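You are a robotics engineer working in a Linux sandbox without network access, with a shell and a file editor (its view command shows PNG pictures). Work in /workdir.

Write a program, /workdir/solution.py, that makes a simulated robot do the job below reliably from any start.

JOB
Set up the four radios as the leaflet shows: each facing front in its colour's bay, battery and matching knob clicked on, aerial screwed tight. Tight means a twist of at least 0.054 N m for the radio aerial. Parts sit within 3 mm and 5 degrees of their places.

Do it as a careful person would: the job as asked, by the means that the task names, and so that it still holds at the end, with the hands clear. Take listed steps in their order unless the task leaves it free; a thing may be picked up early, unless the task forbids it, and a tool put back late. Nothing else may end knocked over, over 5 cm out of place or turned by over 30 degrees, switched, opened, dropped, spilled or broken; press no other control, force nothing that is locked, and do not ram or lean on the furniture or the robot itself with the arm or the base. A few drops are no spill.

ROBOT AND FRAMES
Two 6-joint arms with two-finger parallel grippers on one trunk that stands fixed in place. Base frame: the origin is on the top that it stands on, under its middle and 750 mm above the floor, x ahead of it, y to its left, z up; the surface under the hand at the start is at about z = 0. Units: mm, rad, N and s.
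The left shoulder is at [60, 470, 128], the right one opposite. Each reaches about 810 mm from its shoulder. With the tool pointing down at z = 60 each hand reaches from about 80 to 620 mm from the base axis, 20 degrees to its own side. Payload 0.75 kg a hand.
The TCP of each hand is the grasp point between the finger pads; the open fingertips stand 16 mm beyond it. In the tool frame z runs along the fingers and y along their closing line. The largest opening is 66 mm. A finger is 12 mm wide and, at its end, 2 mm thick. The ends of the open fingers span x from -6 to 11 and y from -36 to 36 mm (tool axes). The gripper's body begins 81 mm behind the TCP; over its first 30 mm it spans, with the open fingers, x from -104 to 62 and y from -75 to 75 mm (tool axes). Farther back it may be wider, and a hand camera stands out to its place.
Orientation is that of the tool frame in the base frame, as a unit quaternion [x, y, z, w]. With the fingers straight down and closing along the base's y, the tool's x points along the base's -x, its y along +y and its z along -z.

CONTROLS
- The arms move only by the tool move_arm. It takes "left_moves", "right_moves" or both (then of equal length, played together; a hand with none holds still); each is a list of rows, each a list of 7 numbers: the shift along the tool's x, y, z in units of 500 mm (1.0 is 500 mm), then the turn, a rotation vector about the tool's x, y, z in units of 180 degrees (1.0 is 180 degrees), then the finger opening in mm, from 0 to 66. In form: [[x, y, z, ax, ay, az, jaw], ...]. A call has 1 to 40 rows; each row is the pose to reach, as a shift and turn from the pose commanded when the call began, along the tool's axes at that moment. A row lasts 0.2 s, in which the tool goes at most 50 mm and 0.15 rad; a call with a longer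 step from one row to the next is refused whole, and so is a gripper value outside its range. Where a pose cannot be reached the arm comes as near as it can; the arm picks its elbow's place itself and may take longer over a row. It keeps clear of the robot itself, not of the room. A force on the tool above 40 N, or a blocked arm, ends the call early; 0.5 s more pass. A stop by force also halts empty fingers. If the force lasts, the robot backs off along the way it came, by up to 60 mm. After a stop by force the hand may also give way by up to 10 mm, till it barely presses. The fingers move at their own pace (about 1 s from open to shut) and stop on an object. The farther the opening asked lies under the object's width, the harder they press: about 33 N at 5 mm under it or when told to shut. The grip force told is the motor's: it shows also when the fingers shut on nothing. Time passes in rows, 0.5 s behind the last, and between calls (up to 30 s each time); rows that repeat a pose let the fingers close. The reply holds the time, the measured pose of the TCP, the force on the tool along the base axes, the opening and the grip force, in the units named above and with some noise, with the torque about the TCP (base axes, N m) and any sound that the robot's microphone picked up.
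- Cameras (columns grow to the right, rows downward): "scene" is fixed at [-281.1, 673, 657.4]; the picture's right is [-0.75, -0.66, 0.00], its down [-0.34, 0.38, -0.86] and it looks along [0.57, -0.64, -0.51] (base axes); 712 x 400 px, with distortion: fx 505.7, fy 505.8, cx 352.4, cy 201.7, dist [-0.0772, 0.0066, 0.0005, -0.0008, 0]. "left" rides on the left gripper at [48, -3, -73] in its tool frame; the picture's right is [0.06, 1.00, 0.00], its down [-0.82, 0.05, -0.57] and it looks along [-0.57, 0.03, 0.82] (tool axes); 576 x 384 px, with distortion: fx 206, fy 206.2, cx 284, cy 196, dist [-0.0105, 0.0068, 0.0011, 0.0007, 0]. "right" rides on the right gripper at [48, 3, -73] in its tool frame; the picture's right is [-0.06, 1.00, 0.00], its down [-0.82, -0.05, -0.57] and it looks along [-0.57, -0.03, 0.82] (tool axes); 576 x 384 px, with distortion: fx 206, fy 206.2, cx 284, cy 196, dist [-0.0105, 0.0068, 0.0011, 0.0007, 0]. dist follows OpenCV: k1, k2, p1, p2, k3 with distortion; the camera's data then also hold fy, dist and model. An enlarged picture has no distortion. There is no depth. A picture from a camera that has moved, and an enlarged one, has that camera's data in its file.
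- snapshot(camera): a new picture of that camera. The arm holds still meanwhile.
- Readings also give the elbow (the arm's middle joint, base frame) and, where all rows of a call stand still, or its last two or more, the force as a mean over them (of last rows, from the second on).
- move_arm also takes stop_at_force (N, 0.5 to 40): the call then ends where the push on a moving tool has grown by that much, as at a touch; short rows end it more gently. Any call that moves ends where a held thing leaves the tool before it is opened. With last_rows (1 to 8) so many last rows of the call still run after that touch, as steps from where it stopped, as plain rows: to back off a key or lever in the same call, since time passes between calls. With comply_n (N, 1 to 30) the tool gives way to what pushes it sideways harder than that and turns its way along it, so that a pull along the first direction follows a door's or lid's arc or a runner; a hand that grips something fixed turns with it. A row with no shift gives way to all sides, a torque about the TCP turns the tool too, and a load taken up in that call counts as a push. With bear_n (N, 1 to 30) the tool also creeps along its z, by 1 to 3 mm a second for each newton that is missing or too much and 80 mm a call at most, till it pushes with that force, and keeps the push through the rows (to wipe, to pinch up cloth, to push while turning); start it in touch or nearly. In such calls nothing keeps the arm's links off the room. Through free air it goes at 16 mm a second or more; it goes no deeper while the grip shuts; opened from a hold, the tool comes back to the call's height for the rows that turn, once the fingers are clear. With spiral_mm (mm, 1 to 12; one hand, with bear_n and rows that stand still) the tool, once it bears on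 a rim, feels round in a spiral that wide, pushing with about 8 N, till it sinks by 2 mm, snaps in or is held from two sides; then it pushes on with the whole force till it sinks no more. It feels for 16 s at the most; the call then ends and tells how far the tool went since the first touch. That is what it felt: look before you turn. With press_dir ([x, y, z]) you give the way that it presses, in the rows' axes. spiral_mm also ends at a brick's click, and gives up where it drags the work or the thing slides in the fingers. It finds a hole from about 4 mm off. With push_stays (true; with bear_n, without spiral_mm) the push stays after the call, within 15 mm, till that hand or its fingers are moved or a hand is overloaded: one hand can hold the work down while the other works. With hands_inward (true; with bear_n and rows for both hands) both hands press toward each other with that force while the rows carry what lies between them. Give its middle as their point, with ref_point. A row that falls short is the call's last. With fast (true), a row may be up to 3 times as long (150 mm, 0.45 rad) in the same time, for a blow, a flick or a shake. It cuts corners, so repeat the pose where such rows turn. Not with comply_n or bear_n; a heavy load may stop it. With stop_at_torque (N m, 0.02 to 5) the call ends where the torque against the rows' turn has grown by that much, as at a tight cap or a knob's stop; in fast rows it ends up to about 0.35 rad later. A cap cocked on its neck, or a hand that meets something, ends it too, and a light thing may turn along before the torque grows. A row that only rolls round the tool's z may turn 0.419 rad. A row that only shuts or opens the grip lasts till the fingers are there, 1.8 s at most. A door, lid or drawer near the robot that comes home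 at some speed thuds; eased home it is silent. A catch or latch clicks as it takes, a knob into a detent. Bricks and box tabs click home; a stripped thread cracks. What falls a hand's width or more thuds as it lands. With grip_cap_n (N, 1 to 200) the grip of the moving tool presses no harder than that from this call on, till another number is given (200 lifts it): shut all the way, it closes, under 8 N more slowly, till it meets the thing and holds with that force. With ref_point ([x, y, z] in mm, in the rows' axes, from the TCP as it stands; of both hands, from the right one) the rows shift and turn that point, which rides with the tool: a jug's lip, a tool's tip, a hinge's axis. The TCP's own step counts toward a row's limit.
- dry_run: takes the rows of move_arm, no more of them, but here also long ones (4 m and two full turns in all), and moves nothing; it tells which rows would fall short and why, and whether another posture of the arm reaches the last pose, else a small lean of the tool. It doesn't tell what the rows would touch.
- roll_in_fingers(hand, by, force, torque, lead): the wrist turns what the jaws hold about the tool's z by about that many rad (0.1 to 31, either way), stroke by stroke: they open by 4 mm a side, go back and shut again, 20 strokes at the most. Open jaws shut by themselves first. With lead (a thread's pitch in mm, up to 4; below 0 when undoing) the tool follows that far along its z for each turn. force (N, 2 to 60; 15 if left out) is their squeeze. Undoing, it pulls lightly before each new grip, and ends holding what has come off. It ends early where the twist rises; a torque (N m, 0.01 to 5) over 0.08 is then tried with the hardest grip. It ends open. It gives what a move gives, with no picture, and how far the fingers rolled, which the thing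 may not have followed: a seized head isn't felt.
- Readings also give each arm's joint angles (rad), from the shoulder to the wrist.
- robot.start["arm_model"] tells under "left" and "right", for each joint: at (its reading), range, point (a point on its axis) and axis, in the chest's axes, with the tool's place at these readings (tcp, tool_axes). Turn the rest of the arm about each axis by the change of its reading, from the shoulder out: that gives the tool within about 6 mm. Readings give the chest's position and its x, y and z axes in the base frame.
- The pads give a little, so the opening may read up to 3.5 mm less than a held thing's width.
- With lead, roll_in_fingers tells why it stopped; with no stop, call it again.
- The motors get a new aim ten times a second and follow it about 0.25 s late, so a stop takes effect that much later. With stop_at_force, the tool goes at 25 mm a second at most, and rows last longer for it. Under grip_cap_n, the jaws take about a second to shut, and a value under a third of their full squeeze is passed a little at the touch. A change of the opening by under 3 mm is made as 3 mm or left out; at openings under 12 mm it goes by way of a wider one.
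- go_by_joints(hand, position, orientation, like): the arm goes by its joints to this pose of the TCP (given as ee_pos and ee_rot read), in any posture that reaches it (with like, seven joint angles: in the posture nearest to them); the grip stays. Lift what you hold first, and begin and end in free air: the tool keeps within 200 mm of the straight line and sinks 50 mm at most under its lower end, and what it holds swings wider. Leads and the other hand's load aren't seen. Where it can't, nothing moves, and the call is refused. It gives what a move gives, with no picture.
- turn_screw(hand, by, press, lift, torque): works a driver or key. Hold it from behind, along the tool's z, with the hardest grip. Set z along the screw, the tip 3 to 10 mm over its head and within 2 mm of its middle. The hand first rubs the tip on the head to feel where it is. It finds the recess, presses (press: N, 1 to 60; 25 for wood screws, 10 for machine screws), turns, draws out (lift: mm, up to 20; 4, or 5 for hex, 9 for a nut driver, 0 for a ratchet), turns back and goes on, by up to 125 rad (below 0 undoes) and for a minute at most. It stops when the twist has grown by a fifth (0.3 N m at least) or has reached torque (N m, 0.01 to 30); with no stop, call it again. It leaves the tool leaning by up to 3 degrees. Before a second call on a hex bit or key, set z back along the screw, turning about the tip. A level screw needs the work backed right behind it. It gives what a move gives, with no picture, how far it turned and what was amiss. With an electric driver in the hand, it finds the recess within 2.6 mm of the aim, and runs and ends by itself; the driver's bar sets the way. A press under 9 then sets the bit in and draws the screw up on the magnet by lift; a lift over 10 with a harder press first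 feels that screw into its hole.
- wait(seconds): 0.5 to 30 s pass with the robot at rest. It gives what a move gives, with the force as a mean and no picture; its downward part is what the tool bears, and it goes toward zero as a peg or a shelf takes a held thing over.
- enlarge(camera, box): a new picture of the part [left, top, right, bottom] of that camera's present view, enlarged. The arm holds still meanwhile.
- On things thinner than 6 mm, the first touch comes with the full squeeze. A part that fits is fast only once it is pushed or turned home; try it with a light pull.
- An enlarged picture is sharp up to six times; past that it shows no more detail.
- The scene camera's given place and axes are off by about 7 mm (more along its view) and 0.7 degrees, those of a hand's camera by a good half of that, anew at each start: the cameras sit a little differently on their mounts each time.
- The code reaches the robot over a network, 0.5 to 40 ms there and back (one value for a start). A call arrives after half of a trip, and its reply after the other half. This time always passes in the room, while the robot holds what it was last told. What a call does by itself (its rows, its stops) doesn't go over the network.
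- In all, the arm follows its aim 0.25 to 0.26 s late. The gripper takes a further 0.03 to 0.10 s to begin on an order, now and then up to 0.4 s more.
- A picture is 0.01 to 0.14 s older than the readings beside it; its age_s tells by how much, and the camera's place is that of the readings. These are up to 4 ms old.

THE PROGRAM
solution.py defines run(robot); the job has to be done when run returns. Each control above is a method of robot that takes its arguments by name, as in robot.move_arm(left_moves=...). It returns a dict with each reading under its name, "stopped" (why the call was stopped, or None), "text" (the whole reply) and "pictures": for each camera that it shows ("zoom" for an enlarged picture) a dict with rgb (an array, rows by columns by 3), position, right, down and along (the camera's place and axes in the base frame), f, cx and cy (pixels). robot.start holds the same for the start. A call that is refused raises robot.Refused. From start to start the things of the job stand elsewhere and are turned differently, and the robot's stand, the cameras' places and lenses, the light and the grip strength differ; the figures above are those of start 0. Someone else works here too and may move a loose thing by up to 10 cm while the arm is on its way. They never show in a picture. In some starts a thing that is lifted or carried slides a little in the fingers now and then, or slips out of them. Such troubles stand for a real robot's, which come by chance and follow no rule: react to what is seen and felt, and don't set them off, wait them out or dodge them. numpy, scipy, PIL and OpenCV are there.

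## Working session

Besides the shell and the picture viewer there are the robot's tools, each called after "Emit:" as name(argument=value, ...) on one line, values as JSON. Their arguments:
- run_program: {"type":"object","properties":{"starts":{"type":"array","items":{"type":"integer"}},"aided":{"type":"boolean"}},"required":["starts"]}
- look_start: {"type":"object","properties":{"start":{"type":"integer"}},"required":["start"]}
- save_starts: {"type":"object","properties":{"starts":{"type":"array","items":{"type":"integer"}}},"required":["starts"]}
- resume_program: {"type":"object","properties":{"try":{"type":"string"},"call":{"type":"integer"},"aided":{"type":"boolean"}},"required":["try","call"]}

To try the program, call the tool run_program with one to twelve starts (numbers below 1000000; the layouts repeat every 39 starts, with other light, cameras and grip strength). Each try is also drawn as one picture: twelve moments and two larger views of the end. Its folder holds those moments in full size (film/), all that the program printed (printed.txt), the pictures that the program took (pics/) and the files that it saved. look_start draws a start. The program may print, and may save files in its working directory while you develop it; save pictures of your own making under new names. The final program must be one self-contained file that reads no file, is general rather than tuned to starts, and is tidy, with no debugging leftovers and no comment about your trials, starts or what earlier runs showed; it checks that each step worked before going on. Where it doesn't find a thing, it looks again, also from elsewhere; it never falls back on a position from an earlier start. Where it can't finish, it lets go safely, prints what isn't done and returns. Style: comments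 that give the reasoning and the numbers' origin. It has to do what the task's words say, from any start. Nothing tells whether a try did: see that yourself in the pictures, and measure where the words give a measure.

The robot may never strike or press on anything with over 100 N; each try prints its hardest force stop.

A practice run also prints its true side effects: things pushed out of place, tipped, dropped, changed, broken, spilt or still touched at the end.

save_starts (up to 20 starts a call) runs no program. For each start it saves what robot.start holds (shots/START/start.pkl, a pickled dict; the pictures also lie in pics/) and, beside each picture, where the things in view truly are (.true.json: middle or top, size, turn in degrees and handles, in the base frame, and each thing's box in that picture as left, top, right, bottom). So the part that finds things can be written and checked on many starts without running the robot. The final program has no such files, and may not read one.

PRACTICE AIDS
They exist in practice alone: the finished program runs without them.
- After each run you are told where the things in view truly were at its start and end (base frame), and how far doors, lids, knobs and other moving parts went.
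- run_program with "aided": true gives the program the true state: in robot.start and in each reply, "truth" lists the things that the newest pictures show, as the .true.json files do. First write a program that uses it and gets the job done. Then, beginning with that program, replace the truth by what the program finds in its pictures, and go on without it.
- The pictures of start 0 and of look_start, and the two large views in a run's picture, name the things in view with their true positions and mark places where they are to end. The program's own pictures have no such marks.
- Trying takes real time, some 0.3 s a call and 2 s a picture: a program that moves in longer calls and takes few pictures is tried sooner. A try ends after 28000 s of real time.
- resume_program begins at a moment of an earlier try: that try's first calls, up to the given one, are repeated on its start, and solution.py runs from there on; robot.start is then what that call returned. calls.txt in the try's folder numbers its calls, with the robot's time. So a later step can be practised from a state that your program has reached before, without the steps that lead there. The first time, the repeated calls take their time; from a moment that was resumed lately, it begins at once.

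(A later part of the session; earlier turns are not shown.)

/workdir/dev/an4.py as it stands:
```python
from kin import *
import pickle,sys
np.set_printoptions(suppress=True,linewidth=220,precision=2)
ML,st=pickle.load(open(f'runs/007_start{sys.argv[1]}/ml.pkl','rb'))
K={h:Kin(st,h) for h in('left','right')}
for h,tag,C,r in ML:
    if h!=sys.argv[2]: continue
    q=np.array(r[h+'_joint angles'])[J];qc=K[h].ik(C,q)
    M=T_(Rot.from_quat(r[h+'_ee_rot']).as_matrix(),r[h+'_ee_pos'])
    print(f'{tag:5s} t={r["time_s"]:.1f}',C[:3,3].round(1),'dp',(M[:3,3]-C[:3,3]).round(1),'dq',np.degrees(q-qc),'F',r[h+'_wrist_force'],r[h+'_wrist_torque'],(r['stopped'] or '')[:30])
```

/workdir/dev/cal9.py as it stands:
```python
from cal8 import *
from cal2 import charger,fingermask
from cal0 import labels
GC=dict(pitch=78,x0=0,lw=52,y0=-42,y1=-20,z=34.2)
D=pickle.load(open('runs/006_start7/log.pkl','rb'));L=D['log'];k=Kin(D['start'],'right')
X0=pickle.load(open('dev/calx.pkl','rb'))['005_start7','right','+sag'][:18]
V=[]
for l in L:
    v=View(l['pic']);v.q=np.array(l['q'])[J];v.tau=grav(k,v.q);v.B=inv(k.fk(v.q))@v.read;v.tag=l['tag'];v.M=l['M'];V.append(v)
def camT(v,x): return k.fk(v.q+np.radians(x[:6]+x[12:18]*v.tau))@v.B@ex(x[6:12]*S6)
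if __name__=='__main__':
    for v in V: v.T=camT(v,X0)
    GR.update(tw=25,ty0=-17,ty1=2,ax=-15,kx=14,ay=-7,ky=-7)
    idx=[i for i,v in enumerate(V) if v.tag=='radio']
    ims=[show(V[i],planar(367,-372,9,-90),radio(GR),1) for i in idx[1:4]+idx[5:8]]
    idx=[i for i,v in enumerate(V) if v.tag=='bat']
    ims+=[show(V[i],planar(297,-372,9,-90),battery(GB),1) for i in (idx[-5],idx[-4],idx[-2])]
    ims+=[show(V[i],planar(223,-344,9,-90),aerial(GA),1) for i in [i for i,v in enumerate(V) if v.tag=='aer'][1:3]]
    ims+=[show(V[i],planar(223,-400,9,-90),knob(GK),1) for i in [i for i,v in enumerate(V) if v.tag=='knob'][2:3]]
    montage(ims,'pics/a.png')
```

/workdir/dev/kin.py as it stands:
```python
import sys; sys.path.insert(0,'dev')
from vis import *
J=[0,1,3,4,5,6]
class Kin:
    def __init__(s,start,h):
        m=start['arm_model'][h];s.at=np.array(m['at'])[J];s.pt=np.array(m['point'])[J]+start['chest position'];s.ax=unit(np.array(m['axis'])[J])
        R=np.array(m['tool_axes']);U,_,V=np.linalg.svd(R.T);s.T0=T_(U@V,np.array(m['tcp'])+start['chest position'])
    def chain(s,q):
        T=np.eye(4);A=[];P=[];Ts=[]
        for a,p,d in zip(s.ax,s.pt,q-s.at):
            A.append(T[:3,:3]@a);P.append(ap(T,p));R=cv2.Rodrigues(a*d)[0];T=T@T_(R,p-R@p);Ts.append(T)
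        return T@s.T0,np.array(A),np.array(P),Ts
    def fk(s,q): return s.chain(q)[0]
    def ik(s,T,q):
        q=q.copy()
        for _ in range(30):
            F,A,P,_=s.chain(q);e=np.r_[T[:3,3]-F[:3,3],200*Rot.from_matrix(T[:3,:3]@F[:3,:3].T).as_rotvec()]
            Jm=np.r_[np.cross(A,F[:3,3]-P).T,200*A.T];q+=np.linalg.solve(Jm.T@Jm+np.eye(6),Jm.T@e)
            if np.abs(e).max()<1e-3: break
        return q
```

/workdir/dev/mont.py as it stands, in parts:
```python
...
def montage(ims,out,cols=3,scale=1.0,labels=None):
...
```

View /workdir/start0/pics/000_scene.png

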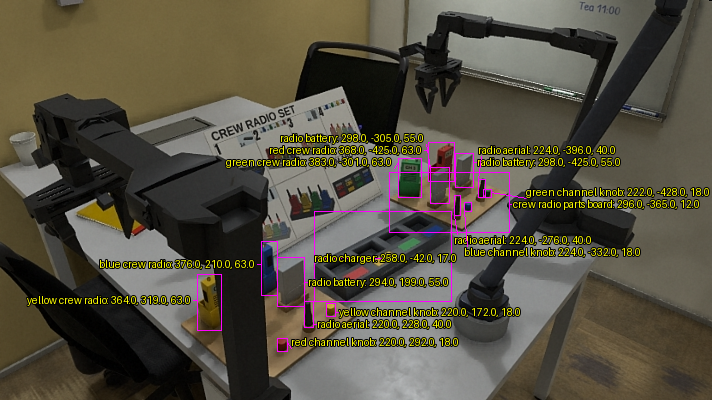

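```bash
cd /workdir; for a in "0 left" "16 right" "16 left"; do python dev/an4.py $a | grep -v -E "^(step|wait)" | tail -14 | cut -c1-170; echo; done; cat dev/cal10.py; python - <<'E'
import pickle
s=pickle.load(open('shots/0/start.pkl','rb'))
print(s['arm_model']['right']); print({k:v for k,v in s['pictures']['right'].items() if k!='rgb'})
E
```

```text
arr   t=132.7 [270. -20. 150.] dp [ 1.7  1.3 -6.6] dq [ 0.12  0.02  1.17 -0.96 -0.75  0.26] F [-2.0, 5.1, -1.7] [-0.07, -0.02, -0.01] 
arr   t=156.0 [130. 120.  40.] dp [ 2.9  0.2 -0.4] dq [-0.07  0.17 -0.07 -0.86 -0.03  0.17] F [0.6, -0.3, 1.5] [0.11, 0.02, -0.01] 
press t=156.9 [130. 120.  30.] dp [ 2.5  0.7 -0.5] dq [ 0.04  0.01  0.16 -0.97 -0.09  0.29] F [-0.7, -1.4, 1.9] [0.07, 0.04, 0.02] 
press t=157.9 [130. 120.  25.] dp [ 2.5  0.7 -1. ] dq [ 0.04 -0.01  0.12 -0.98 -0.16  0.29] F [0.0, 0.0, 2.3] [0.09, 0.02, -0.04] 
press t=158.8 [130. 120.  20.] dp [ 2.5  0.6 -0.6] dq [ 0.04  0.02  0.05 -0.98 -0.05  0.29] F [-0.4, -0.9, 2.1] [0.12, 0.0, 0.0] 
press t=159.8 [130. 120.  15.] dp [2.4 0.2 0.1] dq [ 0.04 -0.02  0.05 -0.98 -0.07  0.29] F [1.3, -0.6, 2.1] [0.11, -0.01, -0.03] 
press t=160.7 [130. 120.  10.] dp [2.6 0.3 2.4] dq [ 0.04 -0.31 -0.11 -0.98  0.32  0.29] F [-0.4, 1.5, 15.1] [0.14, 0.0, 0.01] 
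press t=161.6 [130. 120.   5.] dp [2.7 0.3 7.4] dq [ 0.04 -1.06 -0.19 -0.98  1.04  0.41] F [-1.7, 8.1, 26.2] [0.29, 0.02, 0.04] 
press t=162.7 [130. 120.   0.] dp [ 2.8 -0.9 12.6] dq [ 0.04 -1.83 -0.32 -0.98  1.53  0.41] F [0.0, -0.1, 0.4] [-0.07, 0.0, -0.01] stopped in row 2 (left hand): 
arr   t=163.6 [130. 120.  24.] dp [1.2 5.7 3. ] dq [ 0.04 -0.7   0.41 -0.98  1.34  0.29] F [-0.7, 0.4, -1.6] [-0.1, -0.02, 0.0] 
bear  t=166.4 [130. 120.  24.] dp [  2.9  -1.6 -11.6] dq [ 0.04  1.02  1.27 -1.03 -3.7   0.4 ] F [0.8, 0.1, 6.1] [-0.1, -0.02, 0.0] 
up    t=169.1 [130. 120.  64.] dp [  1.3   5.3 -23.8] dq [ 0.1   2.17  2.34 -0.97 -3.69  0.39] F [0.0, 0.1, -2.2] [-0.07, -0.01, -0.01] 
stop  t=171.8 [130. 120.   4.] dp [ 3.7 -2.7  8.4] dq [-0.07 -1.3  -0.13 -1.04  0.13  0.41] F [-1.0, 1.6, 5.4] [-0.04, 0.01, 0.0] stopped in row 2 (left hand): 
up    t=173.5 [130. 120. 154.] dp [1.5 1.3 0.6] dq [ 0.21 -0.29  0.2  -0.97 -0.01  0.26] F [-0.1, 0.2, -2.8] [-0.12, -0.03, 0.02] 

arr   t=43.3 [270.  20. 150.] dp [ 0.3 -1.2  0.8] dq [-0.02 -0.18  0.12 -0.27  0.04  0.31] F [-0.7, -1.2, 0.6] [-0.1, 0.04, 0.0] 
arr   t=66.1 [ 130. -120.   40.] dp [0.7 2.4 5.3] dq [ 0.2  -0.55 -0.44 -0.57  0.2   0.1 ] F [0.2, 1.0, 2.2] [-0.11, 0.06, 0.0] 
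press t=67.0 [ 130. -120.   30.] dp [0.7 2.3 5.1] dq [ 0.2  -0.55 -0.44 -0.63  0.25  0.11] F [0.2, 0.5, 1.2] [-0.1, 0.06, 0.0] 
press t=67.9 [ 130. -120.   25.] dp [0.8 2.2 4.8] dq [ 0.2  -0.62 -0.36 -0.63  0.13  0.11] F [-0.1, 1.8, 2.4] [-0.08, 0.04, 0.02] 
press t=68.8 [ 130. -120.   20.] dp [0.9 2.3 4.8] dq [ 0.2  -0.54 -0.32 -0.63  0.12  0.11] F [-0.2, 1.5, 1.9] [-0.1, 0.02, 0.02] 
press t=69.7 [ 130. -120.   15.] dp [1.5 2.9 5.4] dq [ 0.08 -0.52 -0.55 -0.63  0.34  0.11] F [-1.4, -0.8, 13.4] [-0.13, 0.16, 0.02] 
press t=70.6 [ 130. -120.   10.] dp [ 1.3  2.9 10.4] dq [ 0.08 -1.26 -0.6  -0.63  1.07  0.11] F [-1.8, -6.6, 24.6] [-0.27, 0.26, 0.11] 
press t=71.5 [ 130. -120.    5.] dp [ 1.2  2.9 15.4] dq [ 0.08 -2.02 -0.74 -0.58  1.74 -0.  ] F [-3.5, -13.0, 37.7] [-0.43, 0.4, 0.16] 
press t=72.3 [ 130. -120.    0.] dp [ 2.   3.5 20.8] dq [ 0.08 -2.67 -0.98 -0.64  2.46  0.11] F [0.3, 0.0, 0.5] [0.06, -0.02, -0.02] stopped in row 2 (right hand):
arr   t=73.2 [ 130. -120.   24.] dp [ 0.8 -2.3 10.8] dq [ 0.08 -1.31 -0.59 -0.75  2.21  0.17] F [0.7, -1.1, -2.4] [0.1, 0.0, -0.05] 
bear  t=75.9 [ 130. -120.   24.] dp [ 1.4  5.1 -3. ] dq [ 0.2   0.29  0.38 -0.63 -2.61  0.11] F [0.5, -0.5, 1.8] [0.15, 0.0, 0.01] 
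up    t=78.5 [ 130. -120.   64.] dp [  1.3  -1.9 -17. ] dq [ 0.08  1.84  1.35 -0.63 -2.61  0.1 ] F [0.3, 0.5, -1.6] [0.11, -0.03, 0.01] 
stop  t=81.2 [ 130. -120.    4.] dp [ 1.4  5.5 16.8] dq [ 0.08 -2.15 -0.79 -0.58  1.11 -0.12] F [-0.5, 0.9, 2.0] [0.09, -0.02, 0.02] stopped in row 2 (right hand):
up    t=82.9 [ 130. -120.  154.] dp [ 1.  -1.8  5.4] dq [ 0.2  -0.27 -0.67 -0.85  1.24  0.08] F [1.3, 0.3, -1.5] [0.08, -0.06, -0.02] 

arr   t=152.2 [130. 120.  40.] dp [ 2.7 -1.7  3.8] dq [-0.22 -0.54 -0.09 -0.46 -0.21 -0.14] F [-0.5, -0.2, 1.6] [0.08, 0.03, 0.0] 
press t=153.2 [130. 120.  30.] dp [ 2.9 -1.9  3.9] dq [-0.22 -0.59 -0.03 -0.46 -0.17 -0.14] F [0.3, -0.3, 1.4] [0.08, -0.02, -0.01] 
press t=154.1 [130. 120.  25.] dp [ 2.7 -1.7  4.1] dq [-0.22 -0.55 -0.06 -0.46 -0.06 -0.13] F [0.7, -0.3, 2.9] [0.09, 0.01, -0.05] 
press t=155.0 [130. 120.  20.] dp [ 2.8 -1.7  4. ] dq [-0.22 -0.58 -0.08 -0.46 -0.18 -0.13] F [0.5, 0.1, 1.2] [0.06, 0.01, -0.03] 
press t=155.9 [130. 120.  15.] dp [ 2.8 -1.8  4.8] dq [-0.22 -0.68 -0.14 -0.46  0.03 -0.13] F [0.9, -1.2, 1.8] [0.07, -0.04, 0.01] 
press t=156.8 [130. 120.  10.] dp [ 2.7 -2.1  4.7] dq [-0.22 -0.67 -0.13 -0.47  0.02 -0.13] F [0.4, -0.6, 1.8] [0.09, 0.02, -0.02] 
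press t=157.7 [130. 120.   5.] dp [ 3.  -2.2  8.6] dq [-0.22 -1.14 -0.38 -0.47  0.74 -0.13] F [-1.2, 6.3, 20.9] [0.27, -0.02, 0.04] 
press t=158.6 [130. 120.   0.] dp [ 3.  -2.1 13.5] dq [-0.22 -1.97 -0.45 -0.47  1.29 -0.13] F [-1.2, 13.1, 33.0] [0.35, -0.02, 0.04] 
press t=159.5 [130. 120.  -5.] dp [ 3.  -3.7 19.2] dq [-0.22 -2.74 -0.56 -0.47  1.61 -0.13] F [-0.2, 0.4, -0.2] [-0.09, 0.02, 0.02] stopped in row 2 (left hand): 
arr   t=160.4 [130. 120.  24.] dp [1.7 2.3 9.3] dq [-0.22 -1.36 -0.12 -0.46  1.61 -0.13] F [-0.8, 0.7, -2.0] [-0.1, -0.04, -0.01] 
bear  t=163.1 [130. 120.  24.] dp [  3.7  -5.6 -10.4] dq [-0.22  0.93  1.08 -0.46 -4.4  -0.13] F [-1.1, 3.7, 14.2] [-0.02, -0.04, 0.02] 
up    t=165.8 [130. 120.  64.] dp [  1.8   2.4 -25.9] dq [-0.22  2.48  2.45 -0.34 -4.74 -0.26] F [-0.1, -0.8, -2.7] [-0.09, -0.07, -0.02] 
stop  t=168.3 [130. 120.   4.] dp [ 3.6 -5.3  9.9] dq [-0.22 -1.44 -0.15 -0.47 -0.51 -0.13] F [-1.4, 2.7, 6.3] [0.0, 0.0, 0.02] stopped in row 2 (left hand): 
up    t=170.0 [130. 120. 154.] dp [ 1.7  1.6 -0.6] dq [-0.1  -0.72  1.   -0.34 -1.07 -0.27] F [0.1, 0.2, -1.1] [-0.07, -0.03, -0.02] 

from cal9 import *
GR.update(tw=24,ty0=-19,ty1=2,ax=-13,kx=13,ay=-8.5,ky=-8.5,sh=42,pw=24.5,py0=3,py1=17,ah=105,kh=106.5,tr=2)
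GB.update(pw=23.5,py0=-8.4,py1=4,hw=29,hy0=-14,hy1=9)
GA.update(h1=30,h2=36,r1=6.8)
def board(g): return [('box','b',(-120,-110,-5),(120,110,9),g['r'])]
GEO=dict(radio=(radio,GR),bat=(battery,GB),knob=(knob,GK),aer=(aerial,GA),ch=(charger,GC),board=(board,dict(r=1.5)))
B=[['ch',258,0,0,97],['radio',367,-372,9,-90],['radio',367,-252,9,-90],['bat',297,-372,9,-90],['bat',297,-252,9,-90],['knob',223,-400,9,-90],['knob',223,-280,9,-90],['aer',223,-344,9,-90],['aer',223,-224,9,-90]]
FING=[np.array([(7.6,33,16),(-2.4,33,16),(-16,33,-65),(28,33,-65),(7.6,35,16),(-2.4,35,16),(-16,65,-65),(30,65,-65)])*[1,s,1] for s in (-1,1)]
def fmask(v):
    m=np.zeros((v.h,v.w),np.uint8)
    for F in FING:
        Pc=ap(inv(v.read@ex(X0[6:12]*S6))@v.M,F);Pc=Pc[Pc[:,2]>5]
        cv2.fillConvexPoly(m,cv2.convexHull(v.proj(Pc).round().astype(np.int32)),1)
    return cv2.dilate(m,np.ones((1+2*int(v.f/50),)*2,np.uint8))
SKIP=('stud:bot','shaft:bot','foot:top','whip:bot','foot:bot','pocket:e0','tower:y-z-','tower:y+z-','tower:z-x-','tower:z-x+','plug:y-z+','plug:y+z+','plug:z+x-','plug:z+x+','holder:y-z-','holder:y+z-','holder:z-x-','holder:z-x+','ring:bot')
def samples(v,T,bi,poses):
    kind=B[bi][0];fn,g=GEO[kind];Tb=poses[bi];eye=ap(inv(Tb),T[:3,3]);pr=fn(g)
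    P,Dd,O,ok,kd,nm=outline(pr,eye,2.);ok&=~np.isin(nm,SKIP)
    if kind=='ch': ok&=kd==2
    uv=v.proj(ap(inv(T)@Tb,P));ok&=(uv>4).all(1)&(uv<[v.w-5,v.h-5]).all(1)&(ap(inv(T)@Tb,P)[:,2]>30)
    if ok.sum()<20: return None
    ok[ok]&=v.fm[uv[ok,1].astype(int),uv[ok,0].astype(int)]==0
    Pw=ap(Tb,P)
    for bj,b in enumerate(B):
        f2,g2=GEO[b[0]];ok[ok]&=~hidden(f2(g2),ap(inv(poses[bj]),Pw[ok]),ap(inv(poses[bj]),T[:3,3]))
    return (P,Dd,ok,kd,nm,eye) if ok.sum()>20 else None
poses=[planar(*b[1:]) for b in B]
for v in V: v.fm=fmask(v);v.T=camT(v,X0)
x=X0.copy();PB=np.array([b[1:] for b in B],float)
# coarse: per picture shift
obs=[]
for v in V:
    S=[(bi,samples(v,v.T,bi,poses)) for bi in range(len(B))];S=[s for s in S if s[1] is not None]
    v.sh=np.zeros(2)
    if not S: continue
    P=np.concatenate([ap(poses[bi],s[0][s[2]]) for bi,s in S]);Dd=np.concatenate([s[1][s[2]]@poses[bi][:3,:3].T for bi,s in S])
    uv=v.proj(ap(inv(v.T),P));t=unit(v.proj(ap(inv(v.T),P+.2*Dd))-uv);n=np.stack([-t[:,1],t[:,0]],1)
    sc=v.f/206;im=cv2.GaussianBlur(v.img,(0,0),sc*.7);gx=cv2.Sobel(im,-1,1,0)/8*sc;gy=cv2.Sobel(im,-1,0,1)/8*sc
    r=np.arange(-10,10.1,1)*sc;Sh=np.stack(np.meshgrid(r,r),-1).reshape(-1,2);q=uv[None]+Sh[:,None]
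    g=np.linalg.norm(v.sample(q,gx)*n[None,:,:1]+v.sample(q,gy)*n[None,:,1:],axis=2);v.sh=Sh[np.minimum(g,8).sum(1).argmax()]
gk=[(kd,key) for kd in ('radio','bat','knob','aer') for key in GEO[kd][1]]
for it,rng in enumerate((2.0,2.0,1.6,1.2,1.2,1.0,.8,.8,.6,.5,.5,.4,.4,.4)):
    H=[];rows=[];rs=[];meta=[]
    npar=18+3*len(B)+len(gk)+6*len(V);Hm=np.zeros((npar,npar));gv=np.zeros(npar)
    if it==0: dv=np.zeros((len(V),6))
    allr={}
    for vi,v in enumerate(V):
        T=camT(v,x)@ex(dv[vi]*S6);v.T=T;Tx=[camT(v,x+np.eye(18)[a]*1e-3)@ex(dv[vi]*S6) for a in range(18)]+[camT(v,x)@ex((dv[vi]+np.eye(6)[a]*1e-3)*S6) for a in range(6)]
        for bi in range(len(B)):
            s=samples(v,T,bi,poses)
            if s is None: continue
            P,Dd,ok,kd,nm,eye=s;Tcb=inv(T)@poses[bi];ppm=v.f/np.median(ap(Tcb,P[ok])[:,2])
            if ppm<1.2 and B[bi][0]!='ch' and it>3: continue
            c0=v.c
            if it==0: v.c=(c0[0]+v.sh[0],c0[1]+v.sh[1])
            m,n,st,ins=search(v,Tcb,P,Dd,max(2,rng*ppm));v.c=c0;ok=ok&ins&(st>5)
            if ok.sum()<10: continue
            m=m[ok];n=n[ok];f=lambda Tcb,P:((v.proj(ap(Tcb,P[ok]))-m)*n).sum(1)
            r=f(Tcb,P);cols=list(range(18))+list(range(npar-6*len(V)+6*vi,npar-6*len(V)+6*vi+6));Jm=[(f(inv(t)@poses[bi],P)-r)/1e-3 for t in Tx]
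            for a,e in enumerate((0,1,3)):
                cols.append(18+3*bi+a);Jm.append((f(inv(T)@planar(*(PB[bi]+np.eye(4)[e]*1e-3)),P)-r)/1e-3)
            fn,g=GEO[B[bi][0]]
            if it>1:
              for a,(kd_,key) in enumerate(gk):
                if kd_==B[bi][0]:
                    P2=outline(fn({**g,key:g[key]+1e-3}),eye,2.)[0]
                    if len(P2)==len(P): cols.append(18+3*len(B)+a);Jm.append((f(Tcb,P2)-r)/1e-3)
            Jm=np.array(Jm).T;w=1/(1+(r/(max(.7,rng*ppm/3) if it else 99))**2)/np.where(kd[ok]==1,2,1)**2/(1+ppm*.3)**2
            Hm[np.ix_(cols,cols)]+=Jm.T@(Jm*w[:,None]);gv[cols]+=Jm.T@(w*r)
            for a,b in zip(nm[ok],r/ppm): allr.setdefault(B[bi][0]+' '+a,[]).append(b)
    sig=np.r_[[2]*6,3,3,3,.4,.4,.4,[.5]*6,np.tile([5,5,1.5],len(B)),[1.0]*len(gk),np.tile([.15,.15,.15,.03,.03,.03],len(V))]
    cur=np.r_[x,(PB-np.array([b[1:] for b in B]))[:,[0,1,3]].ravel(),np.zeros(len(gk)),dv.ravel()]
    d=-np.linalg.solve(Hm+np.diag(sig**-2.),gv+cur/sig**2)
    x+=d[:18];PB[:,[0,1,3]]+=d[18:18+3*len(B)].reshape(-1,3);poses=[planar(*p) for p in PB];dv+=d[-6*len(V):].reshape(-1,6)
    for a,(kd,key) in enumerate(gk): GEO[kd][1][key]+=d[18+3*len(B)+a]
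    print(it,np.median(np.abs(np.concatenate(list(allr.values())))).round(3))
print(x.reshape(3,6),X0.reshape(3,6),PB,dv.std(0),sep='\n')
for kd in ('radio','bat','knob','aer'): print(kd,{a:round(float(b),1) for a,b in GEO[kd][1].items()})
for v,d in zip(V,dv): v.T=camT(v,x)@ex(d*S6)
pickle.dump(([v.T for v in V],PB,{k:g[1] for k,g in GEO.items()}),open('dev/geo.pkl','wb'))
tag=lambda t:[i for i,v in enumerate(V) if v.tag==t]
ims=[show(V[i],poses[1],radio(GR),1) for i in [tag('radio')[j] for j in (2,5,6)]+[tag('top')[j] for j in (0,4,6)]]
ims+=[show(V[i],poses[3],battery(GB),1) for i in [tag('bat')[j] for j in (-6,-4,-2)]]
ims+=[show(V[i],poses[7],aerial(GA),1) for i in tag('aer')[0:3:2]]+[show(V[i],poses[5],knob(GK),1) for i in tag('knob')[:1]]
montage(ims,'pics/a.png')

for a,b in allr.items():
    if len(b)>60 and not a.startswith('ch'): print(a,len(b),np.round(np.median(np.abs(b)),2),end=' | ')
{'at': [0.35605, -0.1199, 0.0, 1.64235, -0.00122, 1.62822, 0.35291], 'range': [[-3.05433, 3.05433], [-1.81514, 1.22173], [0.0, 0.0], [0.03491, 3.10669], [-3.05433, 3.05433], [-1.8326, 2.19911], [-3.05433, 3.05433]], 'point': [[60.0, -470.0, -48.0], [60.0, -470.0, 0.0], [60.0, -470.0, 0.0], [81.8, -461.9, 305.0], [269.0, -392.3, 314.7], [362.6, -357.5, 319.5], [361.8, -357.9, 214.8]], 'axis': [[0.0, 0.0, 1.0], [-0.3485, 0.9373, 0.0], [0.0, 0.0, 0.0], [-0.3485, 0.9373, 0.0], [0.9362, 0.3481, 0.0484], [-0.3485, 0.9373, -0.0013], [-0.008, -0.0043, -1.0]], 'slides': [False, False, False, False, False, False, False], 'tcp': [361.1, -358.3, 119.8], 'tool_axes': [[-1.0, -0.0023, 0.0072], [-0.0023, 1.0, -0.0043], [-0.0072, -0.0043, -1.0]]}
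{'position': array([ 314. , -355.1,  321.7]), 'right': array([ 0.0578,  0.9983, -0.0039]), 'down': array([ 0.8217, -0.0454,  0.5681]), 'along': array([ 0.567 , -0.0361, -0.8229]), 'f': 206.0, 'cx': 284.0, 'cy': 196.0, 'fy': 206.2, 'dist': array([-0.0105,  0.0068,  0.0011,  0.0007,  0.    ]), 'model': 'radial', 'age_s': 0.026}
```

```bash
cd /workdir; python - <<'E'
import json,glob,numpy as np
print(open(glob.glob('shots/0/**/*scene*.true.json',recursive=True)[0]).read()[:900])
for s in range(20):
    th={}
    for f in glob.glob(f'shots/{s}/**/*.true.json',recursive=True):
        d=json.load(open(f))
        for t in (d if isinstance(d,list) else d['things']):
            th[t['name']]=t
    c=th.get('radio charger')
    if not c: print(s,'no charger');continue
    p=c.get('middle') or c.get('top');a=np.radians(c.get('turn_deg',c.get('turn',0)))
    out=[]
    for i in range(4):
        x,y=(i-1.5)*78-12.5,5
        X=p[0]+x*np.cos(a)-y*np.sin(a);Y=p[1]+x*np.sin(a)+y*np.cos(a)
        out.append((int(np.hypot(X-60,Y-470)),int(np.hypot(X-60,Y+470))))
    print(s,p[:2],round(np.degrees(a)),out,max(min(o) for o in out))
E
```

```text
{"time_s": 0.0, "things": [{"name": "radio charger", "centre": [258.0, -42.0, 17.0], "size": [320.0, 100.0, 34.0], "yaw": -96.0, "tilt": 0, "foot_top_z": [0.0, 34.0], "box": [314, 211, 451, 301]}, {"name": "red crew radio", "centre": [368.0, -425.0, 63.0], "size": [56.0, 40.0, 107.0], "yaw": -90.0, "tilt": 0, "foot_top_z": [9.0, 116.0], "box": [428, 142, 454, 181]}, {"name": "yellow crew radio", "centre": [364.0, 319.0, 63.0], "size": [56.0, 40.0, 107.0], "yaw": -90.0, "tilt": 0, "foot_top_z": [9.0, 116.0], "box": [197, 274, 221, 330]}, {"name": "green crew radio", "centre": [383.0, -301.0, 63.0], "size": [56.0, 40.0, 107.0], "yaw": -149.0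, "tilt": 0, "foot_top_z": [9.0, 116.0], "box": [398, 158, 421, 197]}, {"name": "blue crew radio", "centre": [376.0, 210.0, 63.0], "size": [56.0, 40.0, 107.0], "yaw": -2.0, "tilt": 0, "foot_top_z": [9.0, 116.0], "box": [261, 241, 277, 295]}, {"name": "rTraceback (most recent call last):
  File "<stdin>", line 15, in <module>
TypeError: 'NoneType' object is not subscriptable
```

```bash
cd /workdir; python - <<'E'
import json,glob,numpy as np
for s in range(20):
    th={}
    for f in glob.glob(f'shots/{s}/**/*.true.json',recursive=True):
        for t in json.load(open(f))['things']: th[t['name']]=t
    c=th.get('radio charger')
    if not c: print(s,'no charger');continue
    p=c['centre'];a=np.radians(c['yaw'])
    out=[]
    for i in range(4):
        x,y=(i-1.5)*78-12.5,5
        X=p[0]+x*np.cos(a)-y*np.sin(a);Y=p[1]+x*np.sin(a)+y*np.cos(a)
        out.append((int(np.hypot(X-60,Y-470)),int(np.hypot(X-60,Y+470))))
    print(s,p[:2],round(np.degrees(a)),out,max(min(o) for o in out))
E
```

```text
0 [258.0, -42.0] -96 [(440, 596), (506, 522), (574, 448), (645, 376)] 506
1 [240.0, -57.0] -97 [(446, 576), (513, 501), (582, 426), (654, 353)] 501
2 [246.0, -14.0] -11 [(458, 489), (488, 490), (528, 503), (576, 527)] 527
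3 [303.0, 9.0] -90 [(414, 657), (478, 585), (546, 516), (617, 449)] 516
4 [260.0, -6.0] -109 [(432, 634), (482, 556), (539, 479), (601, 401)] 482
5 [270.0, 2.0] -114 [(441, 646), (484, 568), (534, 490), (591, 412)] 490
6 [234.0, 45.0] -32 [(358, 591), (415, 562), (478, 543), (545, 534)] 534
7 [258.0, 0.0] 97 [(634, 399), (558, 463), (483, 530), (408, 600)] 483
8 [231.0, -46.0] 167 [(624, 489), (576, 463), (534, 448), (501, 447)] 489
9 [255.0, -67.0] -90 [(453, 568), (525, 496), (597, 426), (671, 359)] 496
10 [240.0, 63.0] 155 [(551, 558), (488, 554), (428, 561), (376, 578)] 551
11 [242.0, -51.0] 90 [(674, 339), (599, 407), (525, 479), (452, 552)] 479
12 [238.0, 22.0] 180 [(547, 575), (507, 538), (477, 510), (458, 492)] 547
13 [237.0, 70.0] 27 [(458, 489), (438, 536), (431, 590), (439, 649)] 458
14 [249.0, -10.0] 161 [(611, 516), (554, 498), (503, 491), (459, 497)] 516
15 [203.0, -6.0] 126 [(622, 416), (547, 452), (473, 498), (401, 551)] 473
16 [293.0, -9.0] -93 [(427, 638), (490, 565), (558, 494), (628, 425)] 494
17 [245.0, 60.0] -143 [(444, 670), (446, 602), (461, 536), (488, 474)] 474
18 [295.0, 8.0] 76 [(619, 405), (555, 481), (495, 557), (440, 634)] 495
19 [248.0, -51.0] -80 [(427, 573), (504, 505), (580, 440), (657, 380)] 504
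```

```bash
cd /workdir; cat dev/mont.py; cat dev/cal9.py | head -40; python - <<'E'
import sys;sys.path.insert(0,'dev')
import pickle,numpy as np
from mont import montage
ims=[]
for r in ('005_start0','005_start7','005_start16'):
    L=pickle.load(open(f'runs/{r}/log.pkl','rb'))['log']
    print(r,[(i,l['h'][0],l['tag'],l['box'] is not None) for i,l in enumerate(L)][:12])
    n=[l for l in L if l['box'] is None]
    ims+=[n[0]['pic']['rgb'],n[len(n)//2+2]['pic']['rgb']]
    print(n[0]['C'].round(2),n[len(n)//2+2]['C'].round(2))
montage(ims,'pics/a.png')
E
```

```text
import sys,pickle,numpy as np,cv2
def montage(ims,out,cols=3,scale=1.0,labels=None):
    h=max(i.shape[0] for i in ims); w=max(i.shape[1] for i in ims)
    rows=(len(ims)+cols-1)//cols
    W=np.zeros((h*rows,w*cols,3),np.uint8)
    for k,i in enumerate(ims):
        i=np.ascontiguousarray(i).copy()
        if labels is not None: cv2.putText(i,str(labels[k]),(4,16),cv2.FONT_HERSHEY_SIMPLEX,0.55,(255,255,0),1,cv2.LINE_AA)
        W[(k//cols)*h:(k//cols)*h+i.shape[0],(k%cols)*w:(k%cols)*w+i.shape[1]]=i
    if scale!=1: W=cv2.resize(W,None,fx=scale,fy=scale,interpolation=cv2.INTER_AREA if scale<1 else cv2.INTER_CUBIC)
    cv2.imwrite(out,W[:,:,::-1])
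if __name__=='__main__':
    L=pickle.load(open(sys.argv[1],'rb'))['log']
    idx=[int(a) for a in sys.argv[3:]]
    montage([L[i]['pic']['rgb'] for i in idx],sys.argv[2],labels=idx)
from cal8 import *
from cal2 import charger,fingermask
from cal0 import labels
GC=dict(pitch=78,x0=0,lw=52,y0=-42,y1=-20,z=34.2)
D=pickle.load(open('runs/006_start7/log.pkl','rb'));L=D['log'];k=Kin(D['start'],'right')
X0=pickle.load(open('dev/calx.pkl','rb'))['005_start7','right','+sag'][:18]
V=[]
for l in L:
    v=View(l['pic']);v.q=np.array(l['q'])[J];v.tau=grav(k,v.q);v.B=inv(k.fk(v.q))@v.read;v.tag=l['tag'];v.M=l['M'];V.append(v)
def camT(v,x): return k.fk(v.q+np.radians(x[:6]+x[12:18]*v.tau))@v.B@ex(x[6:12]*S6)
if __name__=='__main__':
    for v in V: v.T=camT(v,X0)
    GR.update(tw=25,ty0=-17,ty1=2,ax=-15,kx=14,ay=-7,ky=-7)
    idx=[i for i,v in enumerate(V) if v.tag=='radio']
    ims=[show(V[i],planar(367,-372,9,-90),radio(GR),1) for i in idx[1:4]+idx[5:8]]
    idx=[i for i,v in enumerate(V) if v.tag=='bat']
    ims+=[show(V[i],planar(297,-372,9,-90),battery(GB),1) for i in (idx[-5],idx[-4],idx[-2])]
    ims+=[show(V[i],planar(223,-344,9,-90),aerial(GA),1) for i in [i for i,v in enumerate(V) if v.tag=='aer'][1:3]]
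    ims+=[show(V[i],planar(223,-400,9,-90),knob(GK),1) for i in [i for i,v in enumerate(V) if v.tag=='knob'][2:3]]
    montage(ims,'pics/a.png')
005_start0 [(0, 'r', 'k', False), (1, 'r', 'k', False), (2, 'r', 'k', False), (3, 'r', 'k', False), (4, 'r', 'k', False), (5, 'r', 'k', False), (6, 'r', 'k', False), (7, 'r', 'k', False), (8, 'r', 'k', False), (9, 'r', 'k', False), (10, 'r', 'k', False), (11, 'r', 'k', False)]
[[  -1.      0.      0.    245.15]
 [   0.      1.      0.   -108.61]
 [   0.      0.     -1.    158.11]
 [   0.      0.      0.      1.  ]] [[-9.7000e-01  0.0000e+00  2.6000e-01  1.8552e+02]
 [ 4.0000e-02  9.8000e-01  1.7000e-01  9.1400e+00]
 [-2.5000e-01  1.7000e-01 -9.5000e-01  2.0118e+02]
 [ 0.0000e+00  0.0000e+00  0.0000e+00  1.0000e+00]]
005_start7 [(0, 'r', 'k', False), (1, 'r', 'k', False), (2, 'r', 'k', False), (3, 'r', 'k', False), (4, 'r', 'k', False), (5, 'r', 'k', False), (6, 'r', 'k', False), (7, 'r', 'k', False), (8, 'r', 'k', False), (9, 'r', 'k', False), (10, 'r', 'k', False), (11, 'r', 'k', False)]
[[  -1.      0.      0.    245.15]
 [   0.      1.      0.   -108.61]
 [   0.      0.     -1.    158.11]
 [   0.      0.      0.      1.  ]] [[-1.0000e+00  0.0000e+00  0.0000e+00  3.0055e+02]
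 [ 0.0000e+00  9.8000e-01 -1.7000e-01  4.1290e+01]
 [ 0.0000e+00 -1.7000e-01 -9.8000e-01  2.2793e+02]
 [ 0.0000e+00  0.0000e+00  0.0000e+00  1.0000e+00]]
005_start16 [(0, 'r', 'k', False), (1, 'r', 'k', False), (2, 'r', 'k', False), (3, 'r', 'k', False), (4, 'r', 'k', False), (5, 'r', 'k', False), (6, 'r', 'k', False), (7, 'r', 'k', False), (8, 'r', 'k', False), (9, 'r', 'k', False), (10, 'r', 'k', False), (11, 'r', 'k', False)]
[[-9.7000e-01  0.0000e+00  2.6000e-01  2.9192e+02]
 [ 0.0000e+00  1.0000e+00  0.0000e+00 -6.4890e+01]
 [-2.6000e-01  0.0000e+00 -9.7000e-01  2.0895e+02]
 [ 0.0000e+00  0.0000e+00  0.0000e+00  1.0000e+00]] [[-1.0000e+00  0.0000e+00  0.0000e+00  3.0931e+02]
 [ 0.0000e+00  9.8000e-01 -1.7000e-01  1.9174e+02]
 [ 0.0000e+00 -1.7000e-01 -9.8000e-01  2.6986e+02]
 [ 0.0000e+00  0.0000e+00  0.0000e+00  1.0000e+00]]
```

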